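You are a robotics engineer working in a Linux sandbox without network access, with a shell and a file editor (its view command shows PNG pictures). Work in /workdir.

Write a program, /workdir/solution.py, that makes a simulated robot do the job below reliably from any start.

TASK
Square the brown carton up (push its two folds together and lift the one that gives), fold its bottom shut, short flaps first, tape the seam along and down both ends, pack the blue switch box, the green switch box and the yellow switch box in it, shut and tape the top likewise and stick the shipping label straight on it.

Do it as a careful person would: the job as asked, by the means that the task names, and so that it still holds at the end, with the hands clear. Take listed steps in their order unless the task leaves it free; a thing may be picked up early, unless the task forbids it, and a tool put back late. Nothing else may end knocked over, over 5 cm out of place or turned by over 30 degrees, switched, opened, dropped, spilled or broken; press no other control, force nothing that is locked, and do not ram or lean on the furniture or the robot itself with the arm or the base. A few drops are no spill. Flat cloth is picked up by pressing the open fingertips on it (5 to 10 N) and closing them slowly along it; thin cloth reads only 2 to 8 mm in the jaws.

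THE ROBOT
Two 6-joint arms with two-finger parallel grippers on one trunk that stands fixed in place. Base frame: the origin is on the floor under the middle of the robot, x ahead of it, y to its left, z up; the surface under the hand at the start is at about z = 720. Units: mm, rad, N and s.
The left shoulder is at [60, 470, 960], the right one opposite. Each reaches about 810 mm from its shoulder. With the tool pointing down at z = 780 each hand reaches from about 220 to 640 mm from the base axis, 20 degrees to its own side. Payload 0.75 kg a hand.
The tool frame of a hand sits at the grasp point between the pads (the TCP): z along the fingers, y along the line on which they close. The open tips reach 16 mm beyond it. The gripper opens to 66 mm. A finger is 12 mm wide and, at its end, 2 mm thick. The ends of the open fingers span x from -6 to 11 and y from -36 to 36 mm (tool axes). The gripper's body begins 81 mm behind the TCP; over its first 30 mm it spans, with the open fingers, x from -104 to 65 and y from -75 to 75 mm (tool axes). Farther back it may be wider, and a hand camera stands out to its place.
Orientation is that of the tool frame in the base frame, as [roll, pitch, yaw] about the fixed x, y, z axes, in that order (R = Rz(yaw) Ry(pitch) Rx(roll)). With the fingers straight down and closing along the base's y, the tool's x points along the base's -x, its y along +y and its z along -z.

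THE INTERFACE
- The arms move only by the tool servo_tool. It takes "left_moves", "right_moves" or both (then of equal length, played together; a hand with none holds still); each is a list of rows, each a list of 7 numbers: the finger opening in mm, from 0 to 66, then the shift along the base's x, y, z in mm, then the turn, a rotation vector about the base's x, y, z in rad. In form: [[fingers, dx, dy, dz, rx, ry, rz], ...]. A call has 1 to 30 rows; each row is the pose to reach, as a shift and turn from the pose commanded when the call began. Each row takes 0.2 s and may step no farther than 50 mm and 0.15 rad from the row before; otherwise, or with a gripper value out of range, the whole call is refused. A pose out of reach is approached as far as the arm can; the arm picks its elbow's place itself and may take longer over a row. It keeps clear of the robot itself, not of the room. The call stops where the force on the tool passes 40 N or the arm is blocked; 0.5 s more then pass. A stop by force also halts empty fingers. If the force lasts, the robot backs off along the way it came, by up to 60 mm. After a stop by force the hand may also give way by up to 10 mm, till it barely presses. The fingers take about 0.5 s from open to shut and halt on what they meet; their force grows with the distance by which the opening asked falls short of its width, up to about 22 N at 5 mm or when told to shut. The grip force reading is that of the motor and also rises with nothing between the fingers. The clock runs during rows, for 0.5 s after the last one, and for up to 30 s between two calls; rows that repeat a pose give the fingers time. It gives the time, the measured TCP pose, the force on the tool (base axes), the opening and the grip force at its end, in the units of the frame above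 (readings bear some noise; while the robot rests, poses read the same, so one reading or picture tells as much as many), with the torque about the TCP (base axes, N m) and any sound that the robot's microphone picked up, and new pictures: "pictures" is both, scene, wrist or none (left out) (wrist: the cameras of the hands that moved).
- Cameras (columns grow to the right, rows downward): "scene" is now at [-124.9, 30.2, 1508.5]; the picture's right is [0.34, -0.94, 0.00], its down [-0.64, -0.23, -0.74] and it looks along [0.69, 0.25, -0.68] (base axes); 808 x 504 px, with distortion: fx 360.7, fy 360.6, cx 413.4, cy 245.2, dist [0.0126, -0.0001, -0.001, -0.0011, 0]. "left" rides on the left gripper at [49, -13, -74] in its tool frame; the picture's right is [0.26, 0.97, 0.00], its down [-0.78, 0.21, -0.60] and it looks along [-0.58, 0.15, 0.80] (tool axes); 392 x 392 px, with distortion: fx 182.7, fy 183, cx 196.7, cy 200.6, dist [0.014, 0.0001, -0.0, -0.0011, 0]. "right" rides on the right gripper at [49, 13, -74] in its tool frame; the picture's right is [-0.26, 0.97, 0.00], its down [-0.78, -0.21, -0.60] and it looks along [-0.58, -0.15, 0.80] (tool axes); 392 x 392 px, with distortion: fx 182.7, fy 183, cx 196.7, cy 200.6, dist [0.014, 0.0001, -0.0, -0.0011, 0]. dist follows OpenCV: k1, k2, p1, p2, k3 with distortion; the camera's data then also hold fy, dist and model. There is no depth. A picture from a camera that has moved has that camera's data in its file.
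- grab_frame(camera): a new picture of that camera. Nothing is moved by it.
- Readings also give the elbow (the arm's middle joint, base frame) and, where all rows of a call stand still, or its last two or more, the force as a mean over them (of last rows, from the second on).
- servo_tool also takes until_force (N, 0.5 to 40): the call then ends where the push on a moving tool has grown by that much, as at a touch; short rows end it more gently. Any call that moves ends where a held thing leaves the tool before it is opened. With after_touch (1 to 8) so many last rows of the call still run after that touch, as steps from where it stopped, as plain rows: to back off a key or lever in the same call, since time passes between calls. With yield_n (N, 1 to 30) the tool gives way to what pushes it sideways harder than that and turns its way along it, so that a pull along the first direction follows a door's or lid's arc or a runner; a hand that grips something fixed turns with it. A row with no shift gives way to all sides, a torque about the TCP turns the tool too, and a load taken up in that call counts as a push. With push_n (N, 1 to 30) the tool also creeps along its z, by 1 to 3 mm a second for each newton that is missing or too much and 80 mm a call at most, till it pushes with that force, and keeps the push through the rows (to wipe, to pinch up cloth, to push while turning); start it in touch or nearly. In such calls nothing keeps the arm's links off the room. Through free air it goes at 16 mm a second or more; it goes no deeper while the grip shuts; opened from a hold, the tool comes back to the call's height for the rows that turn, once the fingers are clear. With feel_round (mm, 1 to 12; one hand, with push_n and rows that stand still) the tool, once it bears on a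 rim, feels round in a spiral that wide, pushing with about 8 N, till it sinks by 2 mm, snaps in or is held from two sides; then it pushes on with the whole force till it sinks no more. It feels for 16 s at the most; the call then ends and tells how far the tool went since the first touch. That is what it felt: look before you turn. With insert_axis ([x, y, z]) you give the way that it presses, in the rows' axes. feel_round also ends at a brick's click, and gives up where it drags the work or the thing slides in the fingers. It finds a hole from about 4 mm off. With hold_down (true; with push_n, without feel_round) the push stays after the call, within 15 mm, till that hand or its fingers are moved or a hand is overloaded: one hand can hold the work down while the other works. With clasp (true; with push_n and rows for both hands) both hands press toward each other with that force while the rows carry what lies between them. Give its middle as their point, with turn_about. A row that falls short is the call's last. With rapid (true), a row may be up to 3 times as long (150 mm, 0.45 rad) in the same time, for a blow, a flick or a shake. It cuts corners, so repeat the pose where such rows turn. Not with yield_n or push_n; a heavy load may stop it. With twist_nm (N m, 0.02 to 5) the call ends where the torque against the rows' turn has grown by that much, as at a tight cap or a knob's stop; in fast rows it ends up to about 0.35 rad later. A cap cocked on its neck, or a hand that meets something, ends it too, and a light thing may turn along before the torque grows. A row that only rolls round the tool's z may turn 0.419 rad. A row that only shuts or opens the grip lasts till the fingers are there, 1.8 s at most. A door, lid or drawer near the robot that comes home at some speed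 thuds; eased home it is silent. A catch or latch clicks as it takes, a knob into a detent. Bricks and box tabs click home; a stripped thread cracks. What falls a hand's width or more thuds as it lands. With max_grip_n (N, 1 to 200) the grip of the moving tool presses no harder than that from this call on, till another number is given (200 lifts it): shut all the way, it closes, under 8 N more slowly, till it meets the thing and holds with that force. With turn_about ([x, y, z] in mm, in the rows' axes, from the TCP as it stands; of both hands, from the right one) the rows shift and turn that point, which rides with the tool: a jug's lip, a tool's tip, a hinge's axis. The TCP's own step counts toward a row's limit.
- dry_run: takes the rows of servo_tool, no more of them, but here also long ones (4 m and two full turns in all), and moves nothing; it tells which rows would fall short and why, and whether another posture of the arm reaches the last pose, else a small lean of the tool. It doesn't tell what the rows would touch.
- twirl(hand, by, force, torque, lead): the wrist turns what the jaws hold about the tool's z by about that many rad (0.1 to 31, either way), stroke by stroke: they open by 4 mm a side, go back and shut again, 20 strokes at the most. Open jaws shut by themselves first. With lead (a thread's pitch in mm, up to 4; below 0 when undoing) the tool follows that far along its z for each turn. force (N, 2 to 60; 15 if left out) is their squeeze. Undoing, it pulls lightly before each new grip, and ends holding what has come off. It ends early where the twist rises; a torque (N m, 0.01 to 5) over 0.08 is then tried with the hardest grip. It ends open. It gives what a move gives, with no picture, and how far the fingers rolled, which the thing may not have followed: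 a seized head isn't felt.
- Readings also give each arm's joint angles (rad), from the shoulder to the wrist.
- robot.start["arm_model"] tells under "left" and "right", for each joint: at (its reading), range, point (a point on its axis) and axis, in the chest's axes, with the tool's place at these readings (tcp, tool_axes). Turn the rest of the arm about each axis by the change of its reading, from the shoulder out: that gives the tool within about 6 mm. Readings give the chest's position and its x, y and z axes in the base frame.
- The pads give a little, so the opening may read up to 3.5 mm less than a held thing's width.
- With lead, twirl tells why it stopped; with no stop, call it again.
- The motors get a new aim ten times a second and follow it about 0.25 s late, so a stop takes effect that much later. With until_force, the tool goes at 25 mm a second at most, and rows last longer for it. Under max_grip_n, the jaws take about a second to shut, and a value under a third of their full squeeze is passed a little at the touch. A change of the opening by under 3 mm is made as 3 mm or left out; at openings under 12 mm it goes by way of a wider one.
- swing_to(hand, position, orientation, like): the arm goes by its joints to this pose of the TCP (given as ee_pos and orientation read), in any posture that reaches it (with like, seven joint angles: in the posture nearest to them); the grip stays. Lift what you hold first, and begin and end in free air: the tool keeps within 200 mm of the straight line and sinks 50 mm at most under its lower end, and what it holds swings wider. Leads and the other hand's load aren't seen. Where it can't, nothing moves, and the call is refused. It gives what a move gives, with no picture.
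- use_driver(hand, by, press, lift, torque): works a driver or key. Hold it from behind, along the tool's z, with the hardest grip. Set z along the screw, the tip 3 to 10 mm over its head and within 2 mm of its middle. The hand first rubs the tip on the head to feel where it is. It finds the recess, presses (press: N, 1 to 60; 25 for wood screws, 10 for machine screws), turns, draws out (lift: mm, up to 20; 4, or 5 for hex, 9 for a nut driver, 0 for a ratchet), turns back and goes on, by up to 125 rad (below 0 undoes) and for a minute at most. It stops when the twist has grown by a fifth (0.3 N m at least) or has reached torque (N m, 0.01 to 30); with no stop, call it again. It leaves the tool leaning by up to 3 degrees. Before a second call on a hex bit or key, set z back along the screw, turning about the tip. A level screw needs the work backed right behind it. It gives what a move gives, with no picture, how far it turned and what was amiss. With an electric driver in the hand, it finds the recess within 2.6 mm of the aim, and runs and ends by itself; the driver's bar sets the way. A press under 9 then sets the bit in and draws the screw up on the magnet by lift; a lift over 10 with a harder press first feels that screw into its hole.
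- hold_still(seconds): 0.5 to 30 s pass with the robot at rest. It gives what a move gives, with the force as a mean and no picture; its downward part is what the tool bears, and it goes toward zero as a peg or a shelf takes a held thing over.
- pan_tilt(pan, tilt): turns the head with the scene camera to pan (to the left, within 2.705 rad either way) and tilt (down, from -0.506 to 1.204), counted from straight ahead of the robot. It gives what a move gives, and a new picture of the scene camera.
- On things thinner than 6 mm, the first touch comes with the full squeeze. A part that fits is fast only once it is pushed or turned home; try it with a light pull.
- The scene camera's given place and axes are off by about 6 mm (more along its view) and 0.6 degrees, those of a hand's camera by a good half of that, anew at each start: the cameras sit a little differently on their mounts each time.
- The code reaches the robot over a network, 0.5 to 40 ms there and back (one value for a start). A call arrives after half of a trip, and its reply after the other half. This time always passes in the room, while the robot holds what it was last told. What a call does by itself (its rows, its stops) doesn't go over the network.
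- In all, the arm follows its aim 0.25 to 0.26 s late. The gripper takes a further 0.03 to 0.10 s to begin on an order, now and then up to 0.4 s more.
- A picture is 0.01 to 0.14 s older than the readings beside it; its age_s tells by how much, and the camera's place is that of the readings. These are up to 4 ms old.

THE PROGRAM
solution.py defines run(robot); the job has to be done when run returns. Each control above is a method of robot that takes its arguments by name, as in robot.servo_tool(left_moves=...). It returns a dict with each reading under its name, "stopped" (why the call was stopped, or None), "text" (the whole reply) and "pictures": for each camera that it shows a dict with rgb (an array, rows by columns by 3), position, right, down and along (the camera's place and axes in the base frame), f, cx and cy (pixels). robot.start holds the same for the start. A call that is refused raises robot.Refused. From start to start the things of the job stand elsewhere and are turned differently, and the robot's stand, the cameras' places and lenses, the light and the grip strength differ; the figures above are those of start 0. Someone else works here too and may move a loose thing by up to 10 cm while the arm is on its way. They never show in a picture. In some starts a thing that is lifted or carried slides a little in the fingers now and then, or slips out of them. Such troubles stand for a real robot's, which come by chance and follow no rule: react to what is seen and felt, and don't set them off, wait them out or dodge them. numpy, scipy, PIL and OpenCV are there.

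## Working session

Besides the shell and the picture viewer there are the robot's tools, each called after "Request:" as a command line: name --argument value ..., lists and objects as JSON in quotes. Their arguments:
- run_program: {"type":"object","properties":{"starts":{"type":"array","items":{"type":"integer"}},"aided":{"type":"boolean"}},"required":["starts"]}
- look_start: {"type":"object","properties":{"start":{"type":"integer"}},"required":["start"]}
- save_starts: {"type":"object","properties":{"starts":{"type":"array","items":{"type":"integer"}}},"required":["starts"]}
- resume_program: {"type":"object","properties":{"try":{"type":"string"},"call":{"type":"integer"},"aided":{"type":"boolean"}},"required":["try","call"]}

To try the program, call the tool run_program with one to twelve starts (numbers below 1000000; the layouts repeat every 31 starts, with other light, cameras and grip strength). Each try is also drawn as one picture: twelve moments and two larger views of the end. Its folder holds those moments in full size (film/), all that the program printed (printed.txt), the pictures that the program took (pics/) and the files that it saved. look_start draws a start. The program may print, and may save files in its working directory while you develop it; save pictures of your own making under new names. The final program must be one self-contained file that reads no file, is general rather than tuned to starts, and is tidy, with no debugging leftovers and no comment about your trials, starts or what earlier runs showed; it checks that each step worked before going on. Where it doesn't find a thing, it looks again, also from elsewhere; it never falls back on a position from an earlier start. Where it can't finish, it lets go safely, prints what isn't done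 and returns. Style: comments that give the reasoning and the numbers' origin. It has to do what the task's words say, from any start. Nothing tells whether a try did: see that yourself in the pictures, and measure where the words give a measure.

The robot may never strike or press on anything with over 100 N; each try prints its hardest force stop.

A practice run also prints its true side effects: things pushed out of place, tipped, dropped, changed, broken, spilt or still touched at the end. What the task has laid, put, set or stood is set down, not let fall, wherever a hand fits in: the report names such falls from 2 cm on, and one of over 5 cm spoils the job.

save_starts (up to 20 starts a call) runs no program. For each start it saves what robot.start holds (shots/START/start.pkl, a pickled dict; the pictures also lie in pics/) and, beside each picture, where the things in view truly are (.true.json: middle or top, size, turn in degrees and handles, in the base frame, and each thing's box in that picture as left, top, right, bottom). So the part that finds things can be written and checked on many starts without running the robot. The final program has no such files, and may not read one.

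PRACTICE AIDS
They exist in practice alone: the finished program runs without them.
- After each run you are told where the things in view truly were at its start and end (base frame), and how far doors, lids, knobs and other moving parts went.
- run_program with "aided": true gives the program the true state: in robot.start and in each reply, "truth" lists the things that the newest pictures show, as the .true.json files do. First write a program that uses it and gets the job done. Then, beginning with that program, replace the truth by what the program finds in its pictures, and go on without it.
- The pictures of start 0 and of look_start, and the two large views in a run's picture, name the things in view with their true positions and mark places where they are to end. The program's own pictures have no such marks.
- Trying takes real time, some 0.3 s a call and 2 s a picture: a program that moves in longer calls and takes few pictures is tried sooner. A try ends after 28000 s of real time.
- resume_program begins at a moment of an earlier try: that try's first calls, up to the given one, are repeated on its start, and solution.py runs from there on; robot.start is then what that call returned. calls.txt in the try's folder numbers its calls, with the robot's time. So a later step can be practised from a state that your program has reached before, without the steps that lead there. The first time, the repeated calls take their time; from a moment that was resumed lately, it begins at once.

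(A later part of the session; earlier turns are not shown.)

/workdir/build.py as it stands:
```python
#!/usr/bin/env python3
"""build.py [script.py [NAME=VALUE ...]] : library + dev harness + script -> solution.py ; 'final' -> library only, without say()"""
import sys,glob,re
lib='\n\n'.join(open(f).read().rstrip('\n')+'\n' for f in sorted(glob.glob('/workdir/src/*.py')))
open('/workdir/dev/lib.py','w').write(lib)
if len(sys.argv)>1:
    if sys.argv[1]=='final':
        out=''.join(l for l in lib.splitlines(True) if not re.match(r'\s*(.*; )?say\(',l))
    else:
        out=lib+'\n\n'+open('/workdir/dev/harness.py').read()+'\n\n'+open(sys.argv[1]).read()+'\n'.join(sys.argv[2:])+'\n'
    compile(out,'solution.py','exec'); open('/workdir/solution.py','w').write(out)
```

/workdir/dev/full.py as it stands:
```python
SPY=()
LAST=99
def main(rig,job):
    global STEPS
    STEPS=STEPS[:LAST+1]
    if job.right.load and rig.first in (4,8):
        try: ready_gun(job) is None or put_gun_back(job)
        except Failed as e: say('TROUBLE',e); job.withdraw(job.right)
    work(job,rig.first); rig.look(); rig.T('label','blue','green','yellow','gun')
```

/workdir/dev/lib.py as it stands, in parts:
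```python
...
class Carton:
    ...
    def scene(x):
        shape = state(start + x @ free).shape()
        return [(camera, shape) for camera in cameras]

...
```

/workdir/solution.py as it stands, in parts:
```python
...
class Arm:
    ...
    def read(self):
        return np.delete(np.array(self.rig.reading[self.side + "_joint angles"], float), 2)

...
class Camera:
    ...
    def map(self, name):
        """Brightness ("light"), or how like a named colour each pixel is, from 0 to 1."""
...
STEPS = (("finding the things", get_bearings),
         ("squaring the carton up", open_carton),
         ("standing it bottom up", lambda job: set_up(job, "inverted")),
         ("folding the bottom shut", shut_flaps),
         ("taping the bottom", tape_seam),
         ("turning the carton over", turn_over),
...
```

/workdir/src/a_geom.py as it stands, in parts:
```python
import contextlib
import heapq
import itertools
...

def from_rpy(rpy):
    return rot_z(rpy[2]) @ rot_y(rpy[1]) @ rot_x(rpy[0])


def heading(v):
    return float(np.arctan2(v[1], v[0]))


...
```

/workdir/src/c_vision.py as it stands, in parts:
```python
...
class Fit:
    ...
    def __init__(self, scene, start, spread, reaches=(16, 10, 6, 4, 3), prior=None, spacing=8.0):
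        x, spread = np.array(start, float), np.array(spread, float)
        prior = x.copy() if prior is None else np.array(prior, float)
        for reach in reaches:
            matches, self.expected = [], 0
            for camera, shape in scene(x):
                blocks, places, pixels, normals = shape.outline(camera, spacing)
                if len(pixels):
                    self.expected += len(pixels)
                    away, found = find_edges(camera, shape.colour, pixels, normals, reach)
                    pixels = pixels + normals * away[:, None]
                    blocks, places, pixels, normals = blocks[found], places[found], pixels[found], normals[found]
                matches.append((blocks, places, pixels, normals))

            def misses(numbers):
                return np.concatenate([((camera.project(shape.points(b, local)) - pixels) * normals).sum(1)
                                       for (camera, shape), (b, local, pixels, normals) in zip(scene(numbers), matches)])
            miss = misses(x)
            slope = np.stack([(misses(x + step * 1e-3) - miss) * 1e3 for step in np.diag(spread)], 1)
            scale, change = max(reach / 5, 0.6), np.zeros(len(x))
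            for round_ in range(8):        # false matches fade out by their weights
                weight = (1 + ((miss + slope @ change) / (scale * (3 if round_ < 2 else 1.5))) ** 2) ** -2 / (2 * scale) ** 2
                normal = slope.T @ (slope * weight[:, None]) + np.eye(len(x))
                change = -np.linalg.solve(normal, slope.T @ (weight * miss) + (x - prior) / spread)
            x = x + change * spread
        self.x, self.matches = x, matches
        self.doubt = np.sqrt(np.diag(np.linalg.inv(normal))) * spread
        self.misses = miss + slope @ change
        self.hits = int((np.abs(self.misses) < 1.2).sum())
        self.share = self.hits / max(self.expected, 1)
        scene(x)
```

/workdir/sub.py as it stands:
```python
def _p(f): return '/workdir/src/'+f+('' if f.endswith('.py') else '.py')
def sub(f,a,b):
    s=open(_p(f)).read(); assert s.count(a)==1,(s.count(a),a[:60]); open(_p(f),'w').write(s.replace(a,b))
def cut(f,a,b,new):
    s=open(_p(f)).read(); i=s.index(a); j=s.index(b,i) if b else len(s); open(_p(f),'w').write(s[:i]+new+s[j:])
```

```bash
cd /workdir && cat src/i_square.py src/j_shut.py src/l_turn.py
```

```text
# ----------------------------------------------------------------------------------------------
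# Squaring the carton up, and standing it on its top flaps.
# ----------------------------------------------------------------------------------------------
# With the camera underneath, these edges of the fingertips lead and hang lowest; tool frame.
TIP_LEADING, TIP_LOWEST = vec(-3, 0, 16), vec(8.5, 0, 16)
# The push has a lever of only 3 mm on the flat carton, and loses it unless the leading edges bite
# each fold between its two layers.  The left hand's does so when it rests on the bench.  The right
# hand's has 2 mm to spare either way, and tries these heights over the layers' parting in turn.
BITES = (1.2, 0.0, 2.4, 1.2, -1.2, 3.5)
# The creases spring back by two fifths, so the carton is pushed to their stop at 135.  For that its left
# fold is lifted, or the left wall would lean on the hand.  Each stage: corner angle, tilt of the
# front wall, its shift toward the right, dips of the left and the right hand, and the push in N.
FLAT, AJAR = (2, 0, 0, 73, 73), (10, 0, 0, 73, 73)
PARTING = ((*FLAT, 10), (*AJAR, 10), (*AJAR, 16), (*AJAR, 22))
OPENING = ((25, 0, 0, 73, 78, 11), (45, 0, 0, 70, 86, 7), (65, 0, 25, 64, 90, 5), (82, 0, 55, 52, 90, 4),
           (100, 15, 65, 46, 90, 4), (120, 35, 70, 45, 84, 4), (135, 50, 70, 45, 76, 4))
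EASING = ((115, 26, 70, 44, 84, 2), (100, 8, 70, 43, 88, 2), (92, 0, 70, 43, 88, 2))
CORNERS = [angle * DEG for angle in (2, 25, 50, 70, 90)]       # to try in looking how far it has opened


def fold_hands(job, place, corner, tilt, shift, left_dip, right_dip, gap=0.0, bite=0.0):
    """Open hands at the two folds of a carton that lay flat at this place; angles in degrees."""
    along = level(place[2])
    pivot = on_bench(place, CARD)[0] + along * ((LENGTH - WIDTH) / 2 + shift)     # the front wall's right end
    left = pivot - LENGTH * (along * np.cos(tilt * DEG) - Z * np.sin(tilt * DEG))
    right = pivot + WIDTH * (along * np.cos((corner - tilt) * DEG) + Z * np.sin((corner - tilt) * DEG))
    p, R = hand_at(left - along * (gap + 2), aim(place[2] / DEG, left_dip), local=TIP_LEADING)
    p[2] = left[2] - (1.5 if corner > 50 or gap else 3) - (R @ TIP_LOWEST)[2]
    return {job.left: (p, R, OPEN),
            job.right: hand_at(right + along * gap + bite * Z, aim(place[2] / DEG + 180, right_dip), OPEN, TIP_LEADING)}


def stage_at(corner):
    """The stage, without its push, at which the hands meet a carton that is open so far."""
    return (corner, 0, 0, *(np.interp(corner, [0] + [s[0] for s in OPENING], [73] + [s[n] for s in OPENING]) for n in (3, 4)))


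def fold_stages(job, place, corner=FLAT[0]):
    """All the poses of squaring up, from above the folds on."""
    beside = fold_hands(job, place, *stage_at(corner), gap=10)
    return [{arm: raised(pose, 70) for arm, pose in beside.items()}, beside] \
        + [fold_hands(job, place, *stage[:5]) for stage in OPENING + EASING if stage[0] > corner]


def square_up(job, bite):
    """True if the carton now stands open.  An earlier try may have left it part of the way."""
    left, right, corner = job.left, job.right, max(job.carton.corner / DEG, FLAT[0])
    along = level(job.carton.place[2])
    place = job.carton.place + WIDTH / 2 * (1 - np.cos(corner * DEG)) * along
    job.begin(together(*fold_stages(job, place, corner)))
    if not job.carton_stayed():
        return False
    left.point = right.point = TIP_LEADING
    for gap, speed in ((10, 80), (3, 30)):
        job.move(together(fold_hands(job, place, *stage_at(corner), gap, bite)), speed)

    def squeeze(*stage):
        """False if the hands ran on, as they do once a fold has slipped by, or fell short.  From
        half open on the push is too light to tell."""
        hands, newtons = fold_hands(job, place, *stage[:5], bite=bite), stage[5]
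        way = unit(hands[right][0] - hands[left][0])
        job.move(together(hands), 60, rest=int(stage[0] < 30), push={left: newtons * way - 2.5 * Z * (stage[0] < 50), right: -newtons * way})
        ran_on = sum(SIDE[arm.side] * (arm.pose[0] - arm.target[0]) @ way for arm in hands)
        say('   squeeze',round(stage[0]),stage[5],round(ran_on,1),*[round((a.pose[0]+a.pose[1]@TIP_LEADING)[2]-BENCH,1) for a in hands])
        return -12 < ran_on < 5 + 0.7 * newtons or stage[0] > 50

    squeeze(*stage_at(corner), 3)
    # The right fold is the one that gives: lifted a little, the folded walls part under the push.
    held = all(squeeze(*stage) for stage in PARTING * bool(corner < 8) + tuple(s for s in OPENING if s[0] > corner))
    if held:
        job.rig.call("hold_still", seconds=15)     # card creeps while it is held
        for stage in EASING:
            squeeze(*stage)
        job.carton = Carton("lying", place + along * (EASING[-1][2] - WIDTH / 2 * (1 - np.cos(80 * DEG))), 80 * DEG)
    elif sum(SIDE[arm.side] * (arm.pose[0] - arm.target[0]) @ along for arm in (left, right)) < 0:
        squeeze(*stage_at(corner), 5)              # it has not parted, and is laid down again
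    job.move({left: [raised(left.target, by) for by in (5 * Z - 10 * along, 70 * Z - 25 * along)],
              right: [raised(right.target, by) for by in (4 * Z + (50 if held else 10) * along, 60 * Z + 80 * along)]}, 80)
    left.point = right.point = TIP
    job.park()
    job.find_carton(corners=CORNERS, within=80.0, turn=16)
    return job.carton.corner > 60 * DEG


def hoist_hand(carton, edge, turn, bend, lift, roll):
    """The hand that pinches the back wall's free flap, bent outward by `bend`, with the carton
    turned so far from lying to standing (both in degrees) about the front top flap's edge, and
    that edge so high over the given place."""
    p, R = on_bench(edge, lift)
    R = R @ rot_x(SQUARE - turn * DEG)
    crease = p + R @ vec(0, WIDTH * np.sin(carton.corner) + 1.5 * CARD, LONG_CREASE + carton.foot)
    R = R @ rot_x(-bend * DEG)
    return hand_at(crease + R[:, 2] * 48, R @ aim(90, 90, roll), 0.0)


def stand_up(job, stance):
    arm, carton = job.right, job.carton
    goal = vec(*WORK[:2], carton.place[2] + wrap(WORK[2] - carton.place[2], np.pi))
    here = carton.place + carton.foot * level(carton.place[2] + SQUARE)
    there = goal - (WIDTH / 2 * np.sin(carton.corner) + CARD) * level(goal[2] + SQUARE)
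    # Dragged sideways the carton would fold up again, so it is carried, and then turned about its
    # edge, which does not slide.  The flap is bent at first to keep the hand off the robot's
    # table, and later so that its spring turns the hanging carton ahead of that arc.
    stages = ((here, 0, 35, 0), (here, 16, 19, 0), (here, 32, 3, 25), (there, 52, 30, 15),
              (there, 70, 15, 3), (there, 90, 0, 0))
    outward, paths = carton.pose[1][:, 2], []
    for roll in (-90, 90):
        hoist = [hoist_hand(carton, *stage, roll) for stage in stages]
        # The lower finger goes in under the level flap, and lifts it as the fingers shut.
        paths.append([(*raised(hoist[0], out * outward - down * Z)[:2], opening)
                      for out, down, opening in ((100, 22, OPEN), (0, 22, OPEN), (0, 10, 25))] + hoist)
    path = max(paths, key=lambda poses: arm.plan(poses)[1])
    job.begin({arm: path})
    if not job.carton_stayed():
        return
    job.move({arm: path[1:2]}, 80)
    job.move({arm: path[2:4]}, 25, rest=2)
    say('   pinch',arm.width)
    if arm.width < 0.3:
        raise Jammed("the fingers missed the flap")
    job.move({arm: path[4:]}, 90)
    say('   pinch',arm.width)
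    job.carton = carton.changed(stance=stance, place=goal)
    job.rig.grip(arm, 30, rest=1)
    job.back_off(arm, 70)
# ----------------------------------------------------------------------------------------------
# Shutting the four upper flaps.  They spring back, and a long one jams on a short one that is not
# within 4 degrees of shut, so one hand always holds what is shut while the other folds on.
# ----------------------------------------------------------------------------------------------
SKEW = 18      # degrees off the carton's length for the left hand, whose wrist would else be straight
HOLD = 13.0    # N with which it holds the flaps down: they spring with about 8, and one fingertip would sink in at 14


def hook(carton, wall, angle, radius, along, off=0.0):
    """The right hand, upright and open astride a flap, whose outer finger draws that flap in."""
    point = carton.on_flap(wall, max(angle, 0), radius, along, off)[0]
    if angle < 0:                          # a flap that leans out meets the pad with its edge
        edge, face = carton.on_flap(wall, angle, FLAP, along)
        point = edge + off * level(heading(face)) - (FLAP - radius) * Z
    outer = -1 if wall == RIGHT else 1     # so turned, the hand's bulky back is away from the other hand
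    return hand_at(point, aim(carton.place[2] / DEG + 90 * (wall == RIGHT), 90), OPEN, vec(3, outer * OPEN / 2, 16))


def poke(carton, angle, off=0.0):
    """The left hand, shut, with its tip on the left flap."""
    R = aim(carton.place[2] / DEG + SKEW, np.interp(angle, (0, 90), (3, 33)))
    return hand_at(carton.on_flap(LEFT, angle, 52, 0, off)[0], R, 0.0, TIP_LOWEST)


def nip(carton, angle, opening, depth=36.0):
    """The left hand astride the front flap's left edge, turned with that flap."""
    point = carton.on_flap(FRONT, angle, 46 + 0.18 * (36 - depth), depth + 3 - LENGTH / 2, -CARD / 2)[0]
    return hand_at(point, carton.pose[1] @ rot_x(-angle * DEG) @ aim(0, 10), opening)


def holding(carton, x, y, height=0.0):
    """The left hand, open, with its tips on the shut flaps; it comes from the back, out of the tape's way."""
    return hand_at(carton.at(x, y, CARD / 2 + height), aim(carton.place[2] / DEG - 28, 29), OPEN, TIP_LOWEST)


def fold_short_flaps(job):
    carton, left, right = job.carton, job.left, job.right
    start = {wall: carton.flaps[wall] / DEG for wall in (LEFT, RIGHT)}
    approach = [{left: poke(carton, start[LEFT], 40), right: raised(hook(carton, RIGHT, start[RIGHT], 68, 28, 14), 60)},
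                {left: poke(carton, start[LEFT], 12), right: hook(carton, RIGHT, start[RIGHT], 68, 28, 14)},
                {left: poke(carton, start[LEFT]), right: hook(carton, RIGHT, start[RIGHT], 68, 28)}]
    # The two pushes cancel, so the light carton stays put.  The left flap leads at the end, to
    # come under the right hand's idle finger; the open fingers just span the gap between the flaps.
    angles = [(a, a, 68) for a in range(int(max(start.values())) + 14, 40, 14)] + [(50, 45, 68), (70, 60, 69), (86, 75, 70), (92, 90, 72)]
    stages = [{left: poke(carton, a), right: hook(carton, RIGHT, b, radius, 28)} for a, b, radius in angles]
    paths = together(*approach, *stages)
    job.begin({left: paths[left] + [nip(carton, a, 0) for a in (0, 60)] + [holding(carton, -68, 0)], right: paths[right]})
    if not job.carton_stayed():
        return False
    job.move(together(*approach[1:]), 60)
    job.carton = carton.changed(corner=SQUARE).with_upper(carton.flaps[FRONT], SQUARE, carton.flaps[BACK], SQUARE)
    for stage, (a, b, radius) in zip(stages, angles):
        job.move(together(stage), 50, push={left: -4.3 * carton.on_flap(LEFT, a, 0)[1], right: -4.3 * carton.on_flap(RIGHT, b, 0)[1]})
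    job.move({right: [hook(carton, RIGHT, 90, 78.7, 28), raised(hook(carton, RIGHT, 90, 78.7, 28), -11)]}, 25, push={right: -5 * Z}, rest=1)
    return True


def fold_long_flaps(job):
    left, right = job.left, job.right
    carton = refit([job.rig.look()], job.carton)[0]
    along, inward = carton.pose[1].T[:2]
    start, aside = carton.flaps[FRONT] / DEG - 2, raised(poke(carton, 90), 45 * Z - 80 * along)
    if start < 18:
        job.move({left: [raised(left.target, 15 * Z - 20 * along), aside]}, 120)
        lifting = [raised(right.target, 40), raised(right.target, 125)]
    else:                                  # a second go: the front flap keeps the short ones down
        job.begin({left: [aside, nip(carton, start, 36, -25), nip(carton, 60, 0), holding(carton, -68, 0)],
                   right: [raised(hook(carton, BACK, 0, 70, -10), 45), hook(carton, BACK, 90, 48.7, -10)]})
        lifting = []
    for start in start + vec(0, -18, 18):  # the fingers feel for the flap
        job.move({left: [nip(carton, start, 36, -25), nip(carton, start, 36)]}, 120)
        job.rig.grip(left, 0, rest=2)
        if left.width > 0.8:
            break
        job.move({left: [nip(carton, start, 0, -25)]}, 120)
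    else:
        raise Jammed("the fingers missed the front flap")
    job.carton = carton.with_upper(60 * DEG, *carton.flaps[1:4])
    for a, newtons in ((20, 3), (40, 5), (60, 8)):
        if a > start:
            job.move({left: [nip(carton, a, 0)]}, 60, push={left: -newtons * Z})

    start = carton.flaps[BACK] / DEG
    beside = hook(carton, BACK, start, 70, -10, 14)
    job.move({right: [*lifting, raised(beside, 45), beside, hook(carton, BACK, start, 70, -10)]}, 150)
    for a in np.linspace(start, 46, 4)[1:]:
        push = -6.5 * carton.on_flap(BACK, a, 0)[1]
        job.move({right: [hook(carton, BACK, a, 70, -10)], left: [left.target]}, 50,
                 push={right: push, left: -0.7 * (push @ inward) * inward - 8 * Z})
    astride, job.carton = hook(carton, BACK, 90, 48.7, -10), carton.shut()
    job.move({right: [raised(astride, 28)], left: [left.target]}, 50, push={right: -9 * Z, left: -4 * Z})
    job.move({left: [nip(carton, 60, 14)]}, rest=1)
    job.move({left: [nip(carton, 60, 14, -25)]}, 80)
    job.move({right: [astride]}, 30, push={right: -11 * Z}, rest=1)
    job.move({left: [holding(carton, -95, 0, 25), holding(carton, -68, 0, 6)]}, 120)
    job.move({left: [holding(carton, -68, 0)]}, 30, push={left: -HOLD * Z}, rest=1)
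    job.back_off(right, 70)


def hold_down(job):
    """Press the left hand on the folded flaps again."""
    left, carton = job.left, job.carton
    path = [holding(carton, -85, 0, 75), holding(carton, -68, 0, 6), holding(carton, -68, 0)]
    if norm(left.target[0] - path[-1][0]) > 15:
        job.carton = carton.sprung()
        job.begin({left: path})
        job.move({left: path[1:2]}, 80)
    job.move({left: path[2:]}, 30, push={left: -HOLD * Z}, rest=1)
    job.carton = carton.shut()


def flaps_are_shut(job):
    """A flap that stands up spoils the carton's outline, and one that has jammed keeps the hand up."""
    carton, fit = refit([job.rig.look()], job.carton)
    say('   shut?',carton.place/(1,1,DEG),round(fit.share,2),job.left.pose[0][2] - job.left.target[0][2])
    if fit.share < 0.3 or job.left.pose[0][2] > job.left.target[0][2] + 12:
        return False
    job.carton = carton
    return True
# ----------------------------------------------------------------------------------------------
# Turning the carton over.  It is clasped by its end walls and laid on its back, then stood up again.
# ----------------------------------------------------------------------------------------------
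LYING = vec(430, -200, -90 * DEG)          # turned from WORK, so that the right wrist bends less
LAID_DOWN = Carton("upright", LYING).changed(stance="lying")
CLASP = 7.0        # N: the carton weighs 1 N, and a fingertip sinks into its card from about 10 N


def move_carton(job, goal):
    """Clasp the standing carton, and lay it on its back or else slide it, to be as the goal is."""
    carton, tilt = job.carton, SQUARE * (goal.stance == "lying")
    start, frames, lift = carton.pose, [], 18 * np.sin(tilt)       # of the back flap's edge, its lowest, over the bench
    for k in np.linspace(0, 1, 7):
        height = lift + carton.foot * np.cos(k * tilt) + (WIDTH / 2 + CARD) * np.sin(k * tilt)
        frames.append(compose(on_bench(carton.place + k * (goal.place - carton.place), height), (np.zeros(3), rot_x(-k * tilt))))
    down = raised(frames[-1], -lift)
    # To be laid down, it is held at a spot from which it would hang back down.  It then ends on its
    # back whether it turns with the fingertips or swings between them.
    spot = (-56, -12) if tilt else (0, 15)

    def clasping(arm, frame, roll, dip, gap=0.0):
        """A shut hand nearly square to its end wall, since only the fingers' very ends have friction."""
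        s = SIDE[arm.side]
        return (*compose(frame, hand_at(vec(-s * (LENGTH / 2 + CARD + gap), *spot), rot_x(roll * DEG) @ aim(90 - 90 * s, dip))), 0.0)

    paths = {arm: job.best(arm, [
        [raised(clasping(arm, start, roll, dip, 40), 30), clasping(arm, start, roll, dip, 14),
         *(clasping(arm, frame, roll, dip) for frame in (start, *frames, down)),
         clasping(arm, down, roll, dip, 14), raised(clasping(arm, down, roll, dip, 45), 40)]
        for dip in dips for roll in (45, 30, 60, 15, 75, 0)], "carton") for arm, dips in ((job.left, (8, 0, 15, 25)), (job.right, (15, 8, 20)))}
    job.begin(paths)
    if not job.carton_stayed():
        return

    def go(first, last, newtons, speed, **options):
        job.move({arm: path[first:last] for arm, path in paths.items()}, speed, **options,
                 push={arm: SIDE[arm.side] * newtons * start[1][:, 0] for arm in paths})

    go(1, 2, 0, 100)
    for newtons in (2, CLASP):
        go(2, 3, newtons, 30, rest=1)
    go(3, 6, CLASP, 70)
    go(6, -3, CLASP, 70)
    go(-3, -2, CLASP, 30, rest=1)
    go(-3, -2, 2, 30)
    go(-2, None, 0, 80)
    job.carton = goal


def carton_at_work(job):
    """Look at the standing carton.  True if it is where the hands reach all of it; else it is slid there."""
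    job.look_round()
    held, job.carton = job.carton, job.carton.sprung()
    carton = job.find_carton(held) if held.flaps[:4].min() > 80 * DEG else job.find_carton()       # tape may hold shut flaps
    if norm(carton.place[:2] - WORK[:2]) < 35 and abs(carton.place[2] - WORK[2]) < 10 * DEG:
        return True
    move_carton(job, carton.changed(place=WORK))
    return False
```

```bash
cd /workdir && cat src/n_label.py src/o_room.py
```

```text
# ----------------------------------------------------------------------------------------------
# The label.  Its near end sticks out of the feeder by 20 mm, where the left hand pinches it.
# ----------------------------------------------------------------------------------------------
BITE = 11.0
LABEL_OFF_SEAM = 42.0              # in the middle of one flap, along the seam, as the instruction board shows


def on_label(place, height, skew, roll, opening, back=0.0):
    """The left hand at the near end of a label.  It dips by the slant of its fingers' backs."""
    point = vec(*place[:2], height) + (BITE - LABEL[0] / 2) * level(place[2]) - back * level(place[2] + skew * DEG)
    return hand_at(point, aim(place[2] / DEG + skew, 26, roll), opening)


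def peeling(place, *grip):
    return [on_label(place, FEEDER_TOP + height, *grip, opening, back) for height, opening, back in
            ((80, 24, 45), (3, 24, 35), (0, 24, 0), (15, 0, 0), (40, 0, 10), (150, 0, 35))]


def laying(place, top, *grip):
    """The label droops, so its far end touches first, and sticks; the hand then sinks round that end."""
    return [on_label(place, top + height, *grip, opening, back) for height, opening, back in
            ((120, 0, -4), (75, 0, -4), (48, 0, -4), (10, 0, 3), (12, 14, 3), (13, 14, 40), (70, 14, 80))]


def pressing(place, top, x, height=0.0):
    """The right hand's fingertips across the label."""
    return hand_at(vec(*place[:2], top + height) + x * level(place[2]), aim(place[2] / DEG, 90), 50.0)


def label_place(carton, side):
    return vec(*carton.at(0, side * LABEL_OFF_SEAM, 0)[:2], carton.place[2])


def label_seen(job, place, height, skew=0.0, droop=0.0):
    """The place of the label as the right hand's camera sees it from above, or None.  Its near end is
    so high, and it droops along the fingers; what counts is its far edge, which sticks first."""
    spot = vec(*place[:2], height + 175) + 25 * level(place[2])
    job.begin({job.right: [hand_at(spot, aim(place[2] / DEG, 103), OPEN, CAMERA_AT)]})
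    camera, hinge = job.rig.look("right"), vec(BITE - LABEL[0] / 2, 0, 0)

    def shape(x):
        return block("white", LABEL, -hinge).posed(
            compose(on_bench(x, height - BENCH), (hinge, from_rotvec(x[3] * level(skew * DEG + SQUARE)))))

    fit = Fit(lambda x: [(camera, shape(x))], (*place, droop), (8, 8, 0.15, 0.01 + droop / 5), (30, 20, 12, 8, 5), spacing=4)
    label = shape(fit.x)
    angle = heading(label.axes[0][:, 1]) - SQUARE
    seen = vec(*(label.centres[0] + label.axes[0][:, 0] - (LABEL[0] / 2 - 20 * droop) * level(angle))[:2], place[2] + wrap(angle - place[2]))
    say('   label',place/(1,1,DEG),fit.x/(1,1,DEG,DEG),seen/(1,1,DEG),round(fit.share,2),round(filled(camera,label),2))
    return seen if fit.share > 0.4 and filled(camera, label) > 0.8 else None


def stick_label(job):
    job.look_round()
    left, right, carton = job.left, job.right, job.find_carton()
    source, top = job.places["label"], carton.at(0, 0, CARD / 2)[2]
    options = []
    for skew in (0, 15, -15, 30, -30):
        for roll in (90, -90):
            peel = job.merit(left, peeling(source, skew, roll), job.things("label"))
            for side in (1, -1):
                lay = job.merit(left, laying(label_place(carton, side), top, skew, roll), job.things("carton"))
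                options.append((min(peel, lay, AMPLE) - 0.01 * abs(skew), side, (skew, roll)))
    _, side, grip = max(options, key=lambda option: option[0])
    say('   plan',_,side,grip)
    job.begin({left: peeling(source, *grip)})
    camera = job.rig.look("left")
    source = Fit(lambda x: [(camera, LABEL_SHAPE.posed(on_bench(x)))], source, (4, 4, 0.04), (12, 8, 5, 3), spacing=4).x
    say('   source',job.places['label']/(1,1,DEG),source/(1,1,DEG),filled(camera, LABEL_SHAPE.posed(on_bench(source))))
    if filled(camera, LABEL_SHAPE.posed(on_bench(source))) < 0.7:
        return False
    path = peeling(source, *grip)
    job.move({left: path[1:2]}, 100)
    job.move({left: path[2:3]}, 40)
    job.rig.grip(left, 0, rest=2)
    job.move({left: path[3:5]}, 30)
    job.move({left: path[5:]}, 80)
    p, R = compose(invert(path[2][:2]), on_bench(source, FEEDER_TOP - BENCH - 15))
    left.held = [(*(p + R @ vec(x, 0, 0)), 40) for x in (-10, 30)]

    goal = label_place(carton, side)
    job.begin({left: laying(goal, top, *grip)})
    job.move({left: laying(goal, top, *grip)[1:2]}, 80)
    left.held = ()
    seen = label_seen(job, goal, top + 75, grip[0], 0.55)
    if seen is None:
        raise Jammed("the label is not in the hand")
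    aimed = 2 * goal - seen - 20 * np.sin(grip[0] * DEG) * level(goal[2] + SQUARE)     # drooping askew, it lands to that side
    path = laying(aimed, top, *grip)
    job.move({left: path[1:2]}, 40)
    job.move({left: path[2:4]}, 25)
    job.move({right: [pressing(goal, top, 25, 70), pressing(goal, top, 25, 8)]}, 100)
    job.move({right: [pressing(goal, top, 25)]}, 30, push={right: -10 * Z}, rest=1)
    job.move({left: path[4:5]}, 30, rest=1)
    job.move({left: path[5:6]}, 30)
    job.move({left: path[6:]}, 100)
    for x in (48, 0, -25, -48):
        job.move({right: [raised(right.target, 10), pressing(goal, top, x, 10)]}, 80)
        job.move({right: [pressing(goal, top, x)]}, 30, push={right: -10 * Z}, rest=1)
    job.back_off(right, 70)
    seen = label_seen(job, goal, top)
    if seen is None or abs(wrap(seen[2] - goal[2])) > 10 * DEG:
        print("The label does not seem to lie straight on the carton.")
    return True
# ----------------------------------------------------------------------------------------------
# Making room.  The flat carton lies hemmed in, or askew, or too far off for the left hand, so it
# is slid to where both hands can get at its folds, and boxes in the way are set aside.
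# ----------------------------------------------------------------------------------------------
HANDY = vec(390, -160, -87 * DEG)          # where both arms are stiffest along the carton
NEAREST = 348                              # x of its middle; nearer, it would overhang the bench too far
SLIDING = 6.0                              # N on each hand
BENCH_FRICTION = 0.4


def footprint(length, width):
    """Points that fill a rectangle just over the bench, as balls of no size."""
    return np.array([(u, v, 20, 0) for u in np.linspace(-length / 2, length / 2, 13) for v in np.linspace(-width / 2, width / 2, 9)])


FLAT_PRINT = footprint(LENGTH + WIDTH, 2 * (LONG_CREASE + FLAP))
OPEN_PRINT = footprint(LENGTH + 30, 2 * (LONG_CREASE + FLAP))


def apart(a, b):
    """How far a corner of the flat carton moves from one place to the other, roughly."""
    return norm((b - a) * (1, 1, 230))


def between(*places, step=25.0):
    return np.vstack([np.linspace(a, b, 2 + int(apart(a, b) / step)) for a, b in zip(places, places[1:])])


def plan_room(job):
    """The places through which to slide the carton (none, if it lies well); the boxes that have to go,
    each with whether it blocks that slide; and balls that fill all the room that is needed."""
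    start = job.carton.place
    things = {name: bulk_of(name, place) for name, place in job.places.items()}
    hands = np.vstack([hand_balls(pose[:2], OPEN) for stage in fold_stages(job, np.zeros(3))[1:] for pose in stage.values()]) - (0, 0, BENCH, 0)
    hands = hands[hands[:, 2] - hands[:, 3] < 95]
    at_start = {name: clearance(placed(FLAT_PRINT, start), shape) for name, shape in things.items()}

    def needed(goal):
        return np.vstack([placed(hands, goal), placed(OPEN_PRINT, *between(goal, WORK, step=80)[:-1])])

    def cost(goal, way):
        """1 for a slide, 3 for each box to be moved, and more for each thing that is passed closely."""
        total = bool(way) + apart(goal, HANDY) / 250 + sum(map(apart, [start] + way, way)) / 500
        swept = placed(FLAT_PRINT, *between(start, *way)) if way else placed(FLAT_PRINT, goal)
        for name, shape in things.items():
            room = clearance(needed(goal) if name in BOXES else placed(hands, goal), shape) + (0 if way else 6)
            room = min(room, clearance(swept, shape) + max(12 - at_start[name], 0))
            crowding = max(14 - room, 0) / 5 + 2 * max(6 - room, 0)
            total += min(crowding, 3) if name in BOXES else crowding
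        return total

    def in_reach(goal, room=AMPLE):        # the rising flaps must also miss the robot's table
        return clearance(placed(footprint(340, 262), goal), FURNITURE) > room - 6 and \
            all(job.merit(arm, path, FURNITURE) > room for arm, path in together(*fold_stages(job, goal)).items())

    handy = abs(start[2] - HANDY[2]) < 22 * DEG and in_reach(start, 5)     # a slide ends a few mm off its goal
    best = (cost(start, []) if handy else np.inf, start, [])
    goals = [vec(x, y, angle * DEG) for x in range(NEAREST, 470, 12) for y in range(-280, -80, 12) for angle in range(-105, -69, 5)]
    for least, goal in sorted(((cost(goal, []) + 1 + apart(start, goal) / 500, goal) for goal in goals), key=lambda g: g[0]):
        if least >= best[0]:
            break
        if apart(start, goal) > 8 and in_reach(goal):
            turning = [vec(*spot[:2] + shift, angle) for spot in (start, goal) for shift in ((0, 0), (40, 0), (-40, 0), (0, 40), (0, -40))
                       for angle in (start[2], goal[2])]
            ways = [[goal]] + [[a, b, goal] for a, b in zip(turning[::2], turning[1::2])
                               if abs(goal[2] - start[2]) > 15 * DEG and a[0] >= min(start[0], NEAREST)]
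            best = min(best, *((cost(goal, way), goal, way) for way in ways), key=lambda b: b[0])
    total, goal, way = best
    say('   room',round(total,1),start/(1,1,DEG),[w/(1,1,DEG) for w in way])
    if total > 35:
        raise Failed("there is no room to square the carton up")
    swept = placed(FLAT_PRINT, *between(start, *way)) if way else placed(FLAT_PRINT, goal)
    boxes = {name: clearance(swept, things[name]) <= min(6, at_start[name] - 6) for name in BOXES if name in things}
    boxes = {name: on_way for name, on_way in boxes.items() if on_way or clearance(needed(goal), things[name]) <= 6 * bool(way)}
    return way, boxes, np.vstack([swept, needed(goal), placed(OPEN_PRINT, WORK, LYING)])


def pressing_on(arm, spot, dip, skew, place, height=0.0):
    """A shut hand on this spot of the flat carton, skewed so far from pointing away from its shoulder."""
    p, R = on_bench(place, np.interp(spot[0], (-190, -30), (7.7, 13.4)) + height)      # its folded walls gape a little
    point = p + R @ vec(*spot, 0)
    return hand_at(point, aim(heading(point - shoulder(arm.side)) / DEG + skew, dip), 0.0, TIP_LOWEST)


def pressing_ways(job, arm, places):
    """Spots by which this hand can take the carton along, each with its worth and the hand's path."""
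    obstacles, ways = job.things("carton", "bench"), []
    for spot in [vec(u, v) for u in (-170, -135, -85, 0, 85, 135, 170) for v in (0, -60, 60, -110, 110)]:
        for dip, skew in ((80, 0), (72, 0), (72, 30), (72, -30), (65, 0), (65, 30), (65, -30), (60, 0)):
            path = [pressing_on(arm, spot, dip, skew, *stage) for stage in ((places[0], 70), (places[0], 12), *zip(places), (places[-1], 60))]
            # Nearer to the robot than 280 the carton may overhang the bench.
            if all(pose[0][0] > 280 and joint_room(inverse(arm.side, *pose[:2])) > 0.08 for pose in path) and job.merit(arm, path, obstacles) > 5:
                ways.append((spot, 3 * dip - 0.3 * abs(spot[1]), path))     # steep fingers grip best, and walls are firmer than flaps
                break
    return ways


def sliding_paths(job, places):
    """For each hand, a way onto the carton, along with it and off it; None if there is none."""
    lefts = pressing_ways(job, job.left, places)
    pairs = [(min(norm(a - b), 260) + worth_a + worth_b, left, right)       # only hands far apart can turn it
             for b, worth_b, right in (pressing_ways(job, job.right, places) if lefts else ()) for a, worth_a, left in lefts if norm(a - b) > 150]
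    for _, left, right in sorted(pairs, key=lambda pair: -pair[0]):
        if all(gap_between(arm_balls(job.left, inverse("left", *a[:2]), 0), arm_balls(job.right, inverse("right", *b[:2]), 0)) > 15
               for a, b in zip(left, right)):
            return {job.left: left, job.right: right}
    return None


def slide(job, way):
    """Slide the flat carton through these places, or as far as one setting of the hands allows."""
    places = between(job.carton.place, *way, step=45)
    paths = next(filter(None, (sliding_paths(job, places[:count]) for count in range(len(places), 1, -1))), None)
    if paths is None:                      # too far off for one hand: the other draws it nearer, unturned
        places = between(places[0], vec(*way[-1][:2], places[0][2]), step=45)
        ways = [(worth - norm(spot), arm, path) for arm in job.rig.arms for spot, worth, path in pressing_ways(job, arm, places)]
        if not ways:
            raise Failed("the flat carton is out of the hands' reach")
        paths = dict([max(ways, key=lambda w: w[0])[1:]])
    count = min(map(len, paths.values())) - 3
    say('   slide',count,'of',len(places),*[(np.round(p[2][0]),round(np.arcsin(-p[2][1][2,2])/DEG)) for p in paths.values()])
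    job.begin(paths)
    if not job.carton_stayed():
        return
    down = {arm: -SLIDING * Z for arm in paths}
    job.move({arm: path[1:2] for arm, path in paths.items()}, 100)
    job.move({arm: path[2:3] for arm, path in paths.items()}, 30, push=down, rest=1)
    # Each millimetre by which the card is not where it was thought would change the push by 3 N.
    paths = {arm: [raised(pose, arm.pose[0][2] - arm.target[0][2]) for pose in path] for arm, path in paths.items()}
    for n in range(3, count + 2):
        steps = {arm: path[n][0] - path[n - 1][0] for arm, path in paths.items()}
        job.move({arm: path[n:n + 1] for arm, path in paths.items()}, 60,
                 push={arm: down[arm] + BENCH_FRICTION * SLIDING * step / max(norm(step), 5) for arm, step in steps.items()})
    job.move({arm: [arm.target] for arm in paths}, push=down, rest=1)
    job.move({arm: path[-1:] for arm, path in paths.items()}, 80)
    job.carton = Carton("lying", places[count - 1], FOLDED)


def room_made(job):
    """One step toward room for squaring up; True once there is that room."""
    way, boxes, reserved = plan_room(job)
    if not any(shift_box(job, colour, reserved) for colour in boxes):
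        if any(boxes.values()) or (boxes and not way):
            raise Failed("there is no room for the boxes")
        if way:
            slide(job, way)
    return not (boxes or way)
```

```bash
cd /workdir && cat > e.py <<'EOF'
from sub import *
sub('a_geom.py', 'import contextlib\n', '''"""Squares up a flat carton, shuts and tapes its bottom, packs three switch boxes, shuts and tapes its
top and labels it.  STEPS, at the end, lists the job; the sections before it go from geometry, the
arms and the cameras up to the single steps."""
import contextlib
''')
EOF
python3 e.py; python3 build.py final && cat > unused.py <<'EOF'
import ast,re,collections
src=open('/workdir/solution.py').read(); t=ast.parse(src)
words=collections.Counter(re.findall(r'[A-Za-z_]\w*',src))
for n in ast.walk(t):
    if isinstance(n,(ast.FunctionDef,ast.ClassDef)) and words[n.name]<2 and not n.name.startswith('__'): print('unused def',n.name)
for n in t.body:
    if isinstance(n,ast.Assign):
        for x in ast.walk(n.targets[0]):
            if isinstance(x,ast.Name) and words[x.id]<2: print('unused const',x.id)
for n in ast.walk(t):
    if isinstance(n,ast.Attribute) and isinstance(n.ctx,ast.Store):
        if not any(isinstance(m,ast.Attribute) and m.attr==n.attr and isinstance(m.ctx,ast.Load) for m in ast.walk(t)): print('unused attr',n.attr,n.lineno)
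    if isinstance(n,ast.FunctionDef):
        loads={x.id for x in ast.walk(n) if isinstance(x,ast.Name) and isinstance(x.ctx,ast.Load)}
        st={x.id for x in ast.walk(n) if isinstance(x,ast.Name) and isinstance(x.ctx,ast.Store)}|{a.arg for a in n.args.args}
        if st-loads-{'_','self'}: print('unused local',n.name,st-loads-{'_','self'})
print('lines',src.count('\n'),'longest',max(map(len,src.split('\n'))), 'say' in words)
EOF
python3 unused.py; grep -n "say\b" solution.py
```

```text
unused def from_rpy
unused def run
unused attr doubt 571
unused attr matches 570
lines 2598 longest 160 False
```

```bash
cd /workdir && grep -n "from_rpy\|\.doubt\|\.matches\|\.misses\|\.hits\|\.expected" src/*.py dev/harness.py dev/load.py; cat > e.py <<'EOF'
from sub import *
cut('a_geom.py', 'def from_rpy(', 'def heading(', '')
sub('c_vision.py', 'matches, self.expected = [], 0', 'matches, expected = [], 0')
sub('c_vision.py', 'self.expected += len(pixels)', 'expected += len(pixels)')
sub('c_vision.py', '''        self.x, self.matches = x, matches
        self.doubt = np.sqrt(np.diag(np.linalg.inv(normal))) * spread
        self.misses = miss + slope @ change
        self.hits = int((np.abs(self.misses) < 1.2).sum())
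        self.share = self.hits / max(self.expected, 1)
        scene(x)
''', '''        self.x = x
        self.share = int((np.abs(miss + slope @ change) < 1.2).sum()) / max(expected, 1)      # of the outline that met an edge
        scene(x)                           # a scene that places cameras leaves them as fitted
''')
EOF
python3 e.py; python3 build.py final && python3 unused.py && python3 build.py dev/full.py MAXCALL=950
```

```text
src/a_geom.py:62:def from_rpy(rpy):
src/c_vision.py:180:            matches, self.expected = [], 0
src/c_vision.py:184:                    self.expected += len(pixels)
src/c_vision.py:202:        self.x, self.matches = x, matches
src/c_vision.py:203:        self.doubt = np.sqrt(np.diag(np.linalg.inv(normal))) * spread
src/c_vision.py:204:        self.misses = miss + slope @ change
src/c_vision.py:205:        self.hits = int((np.abs(self.misses) < 1.2).sum())
src/c_vision.py:206:        self.share = self.hits / max(self.expected, 1)
unused def run
lines 2591 longest 160 False
```

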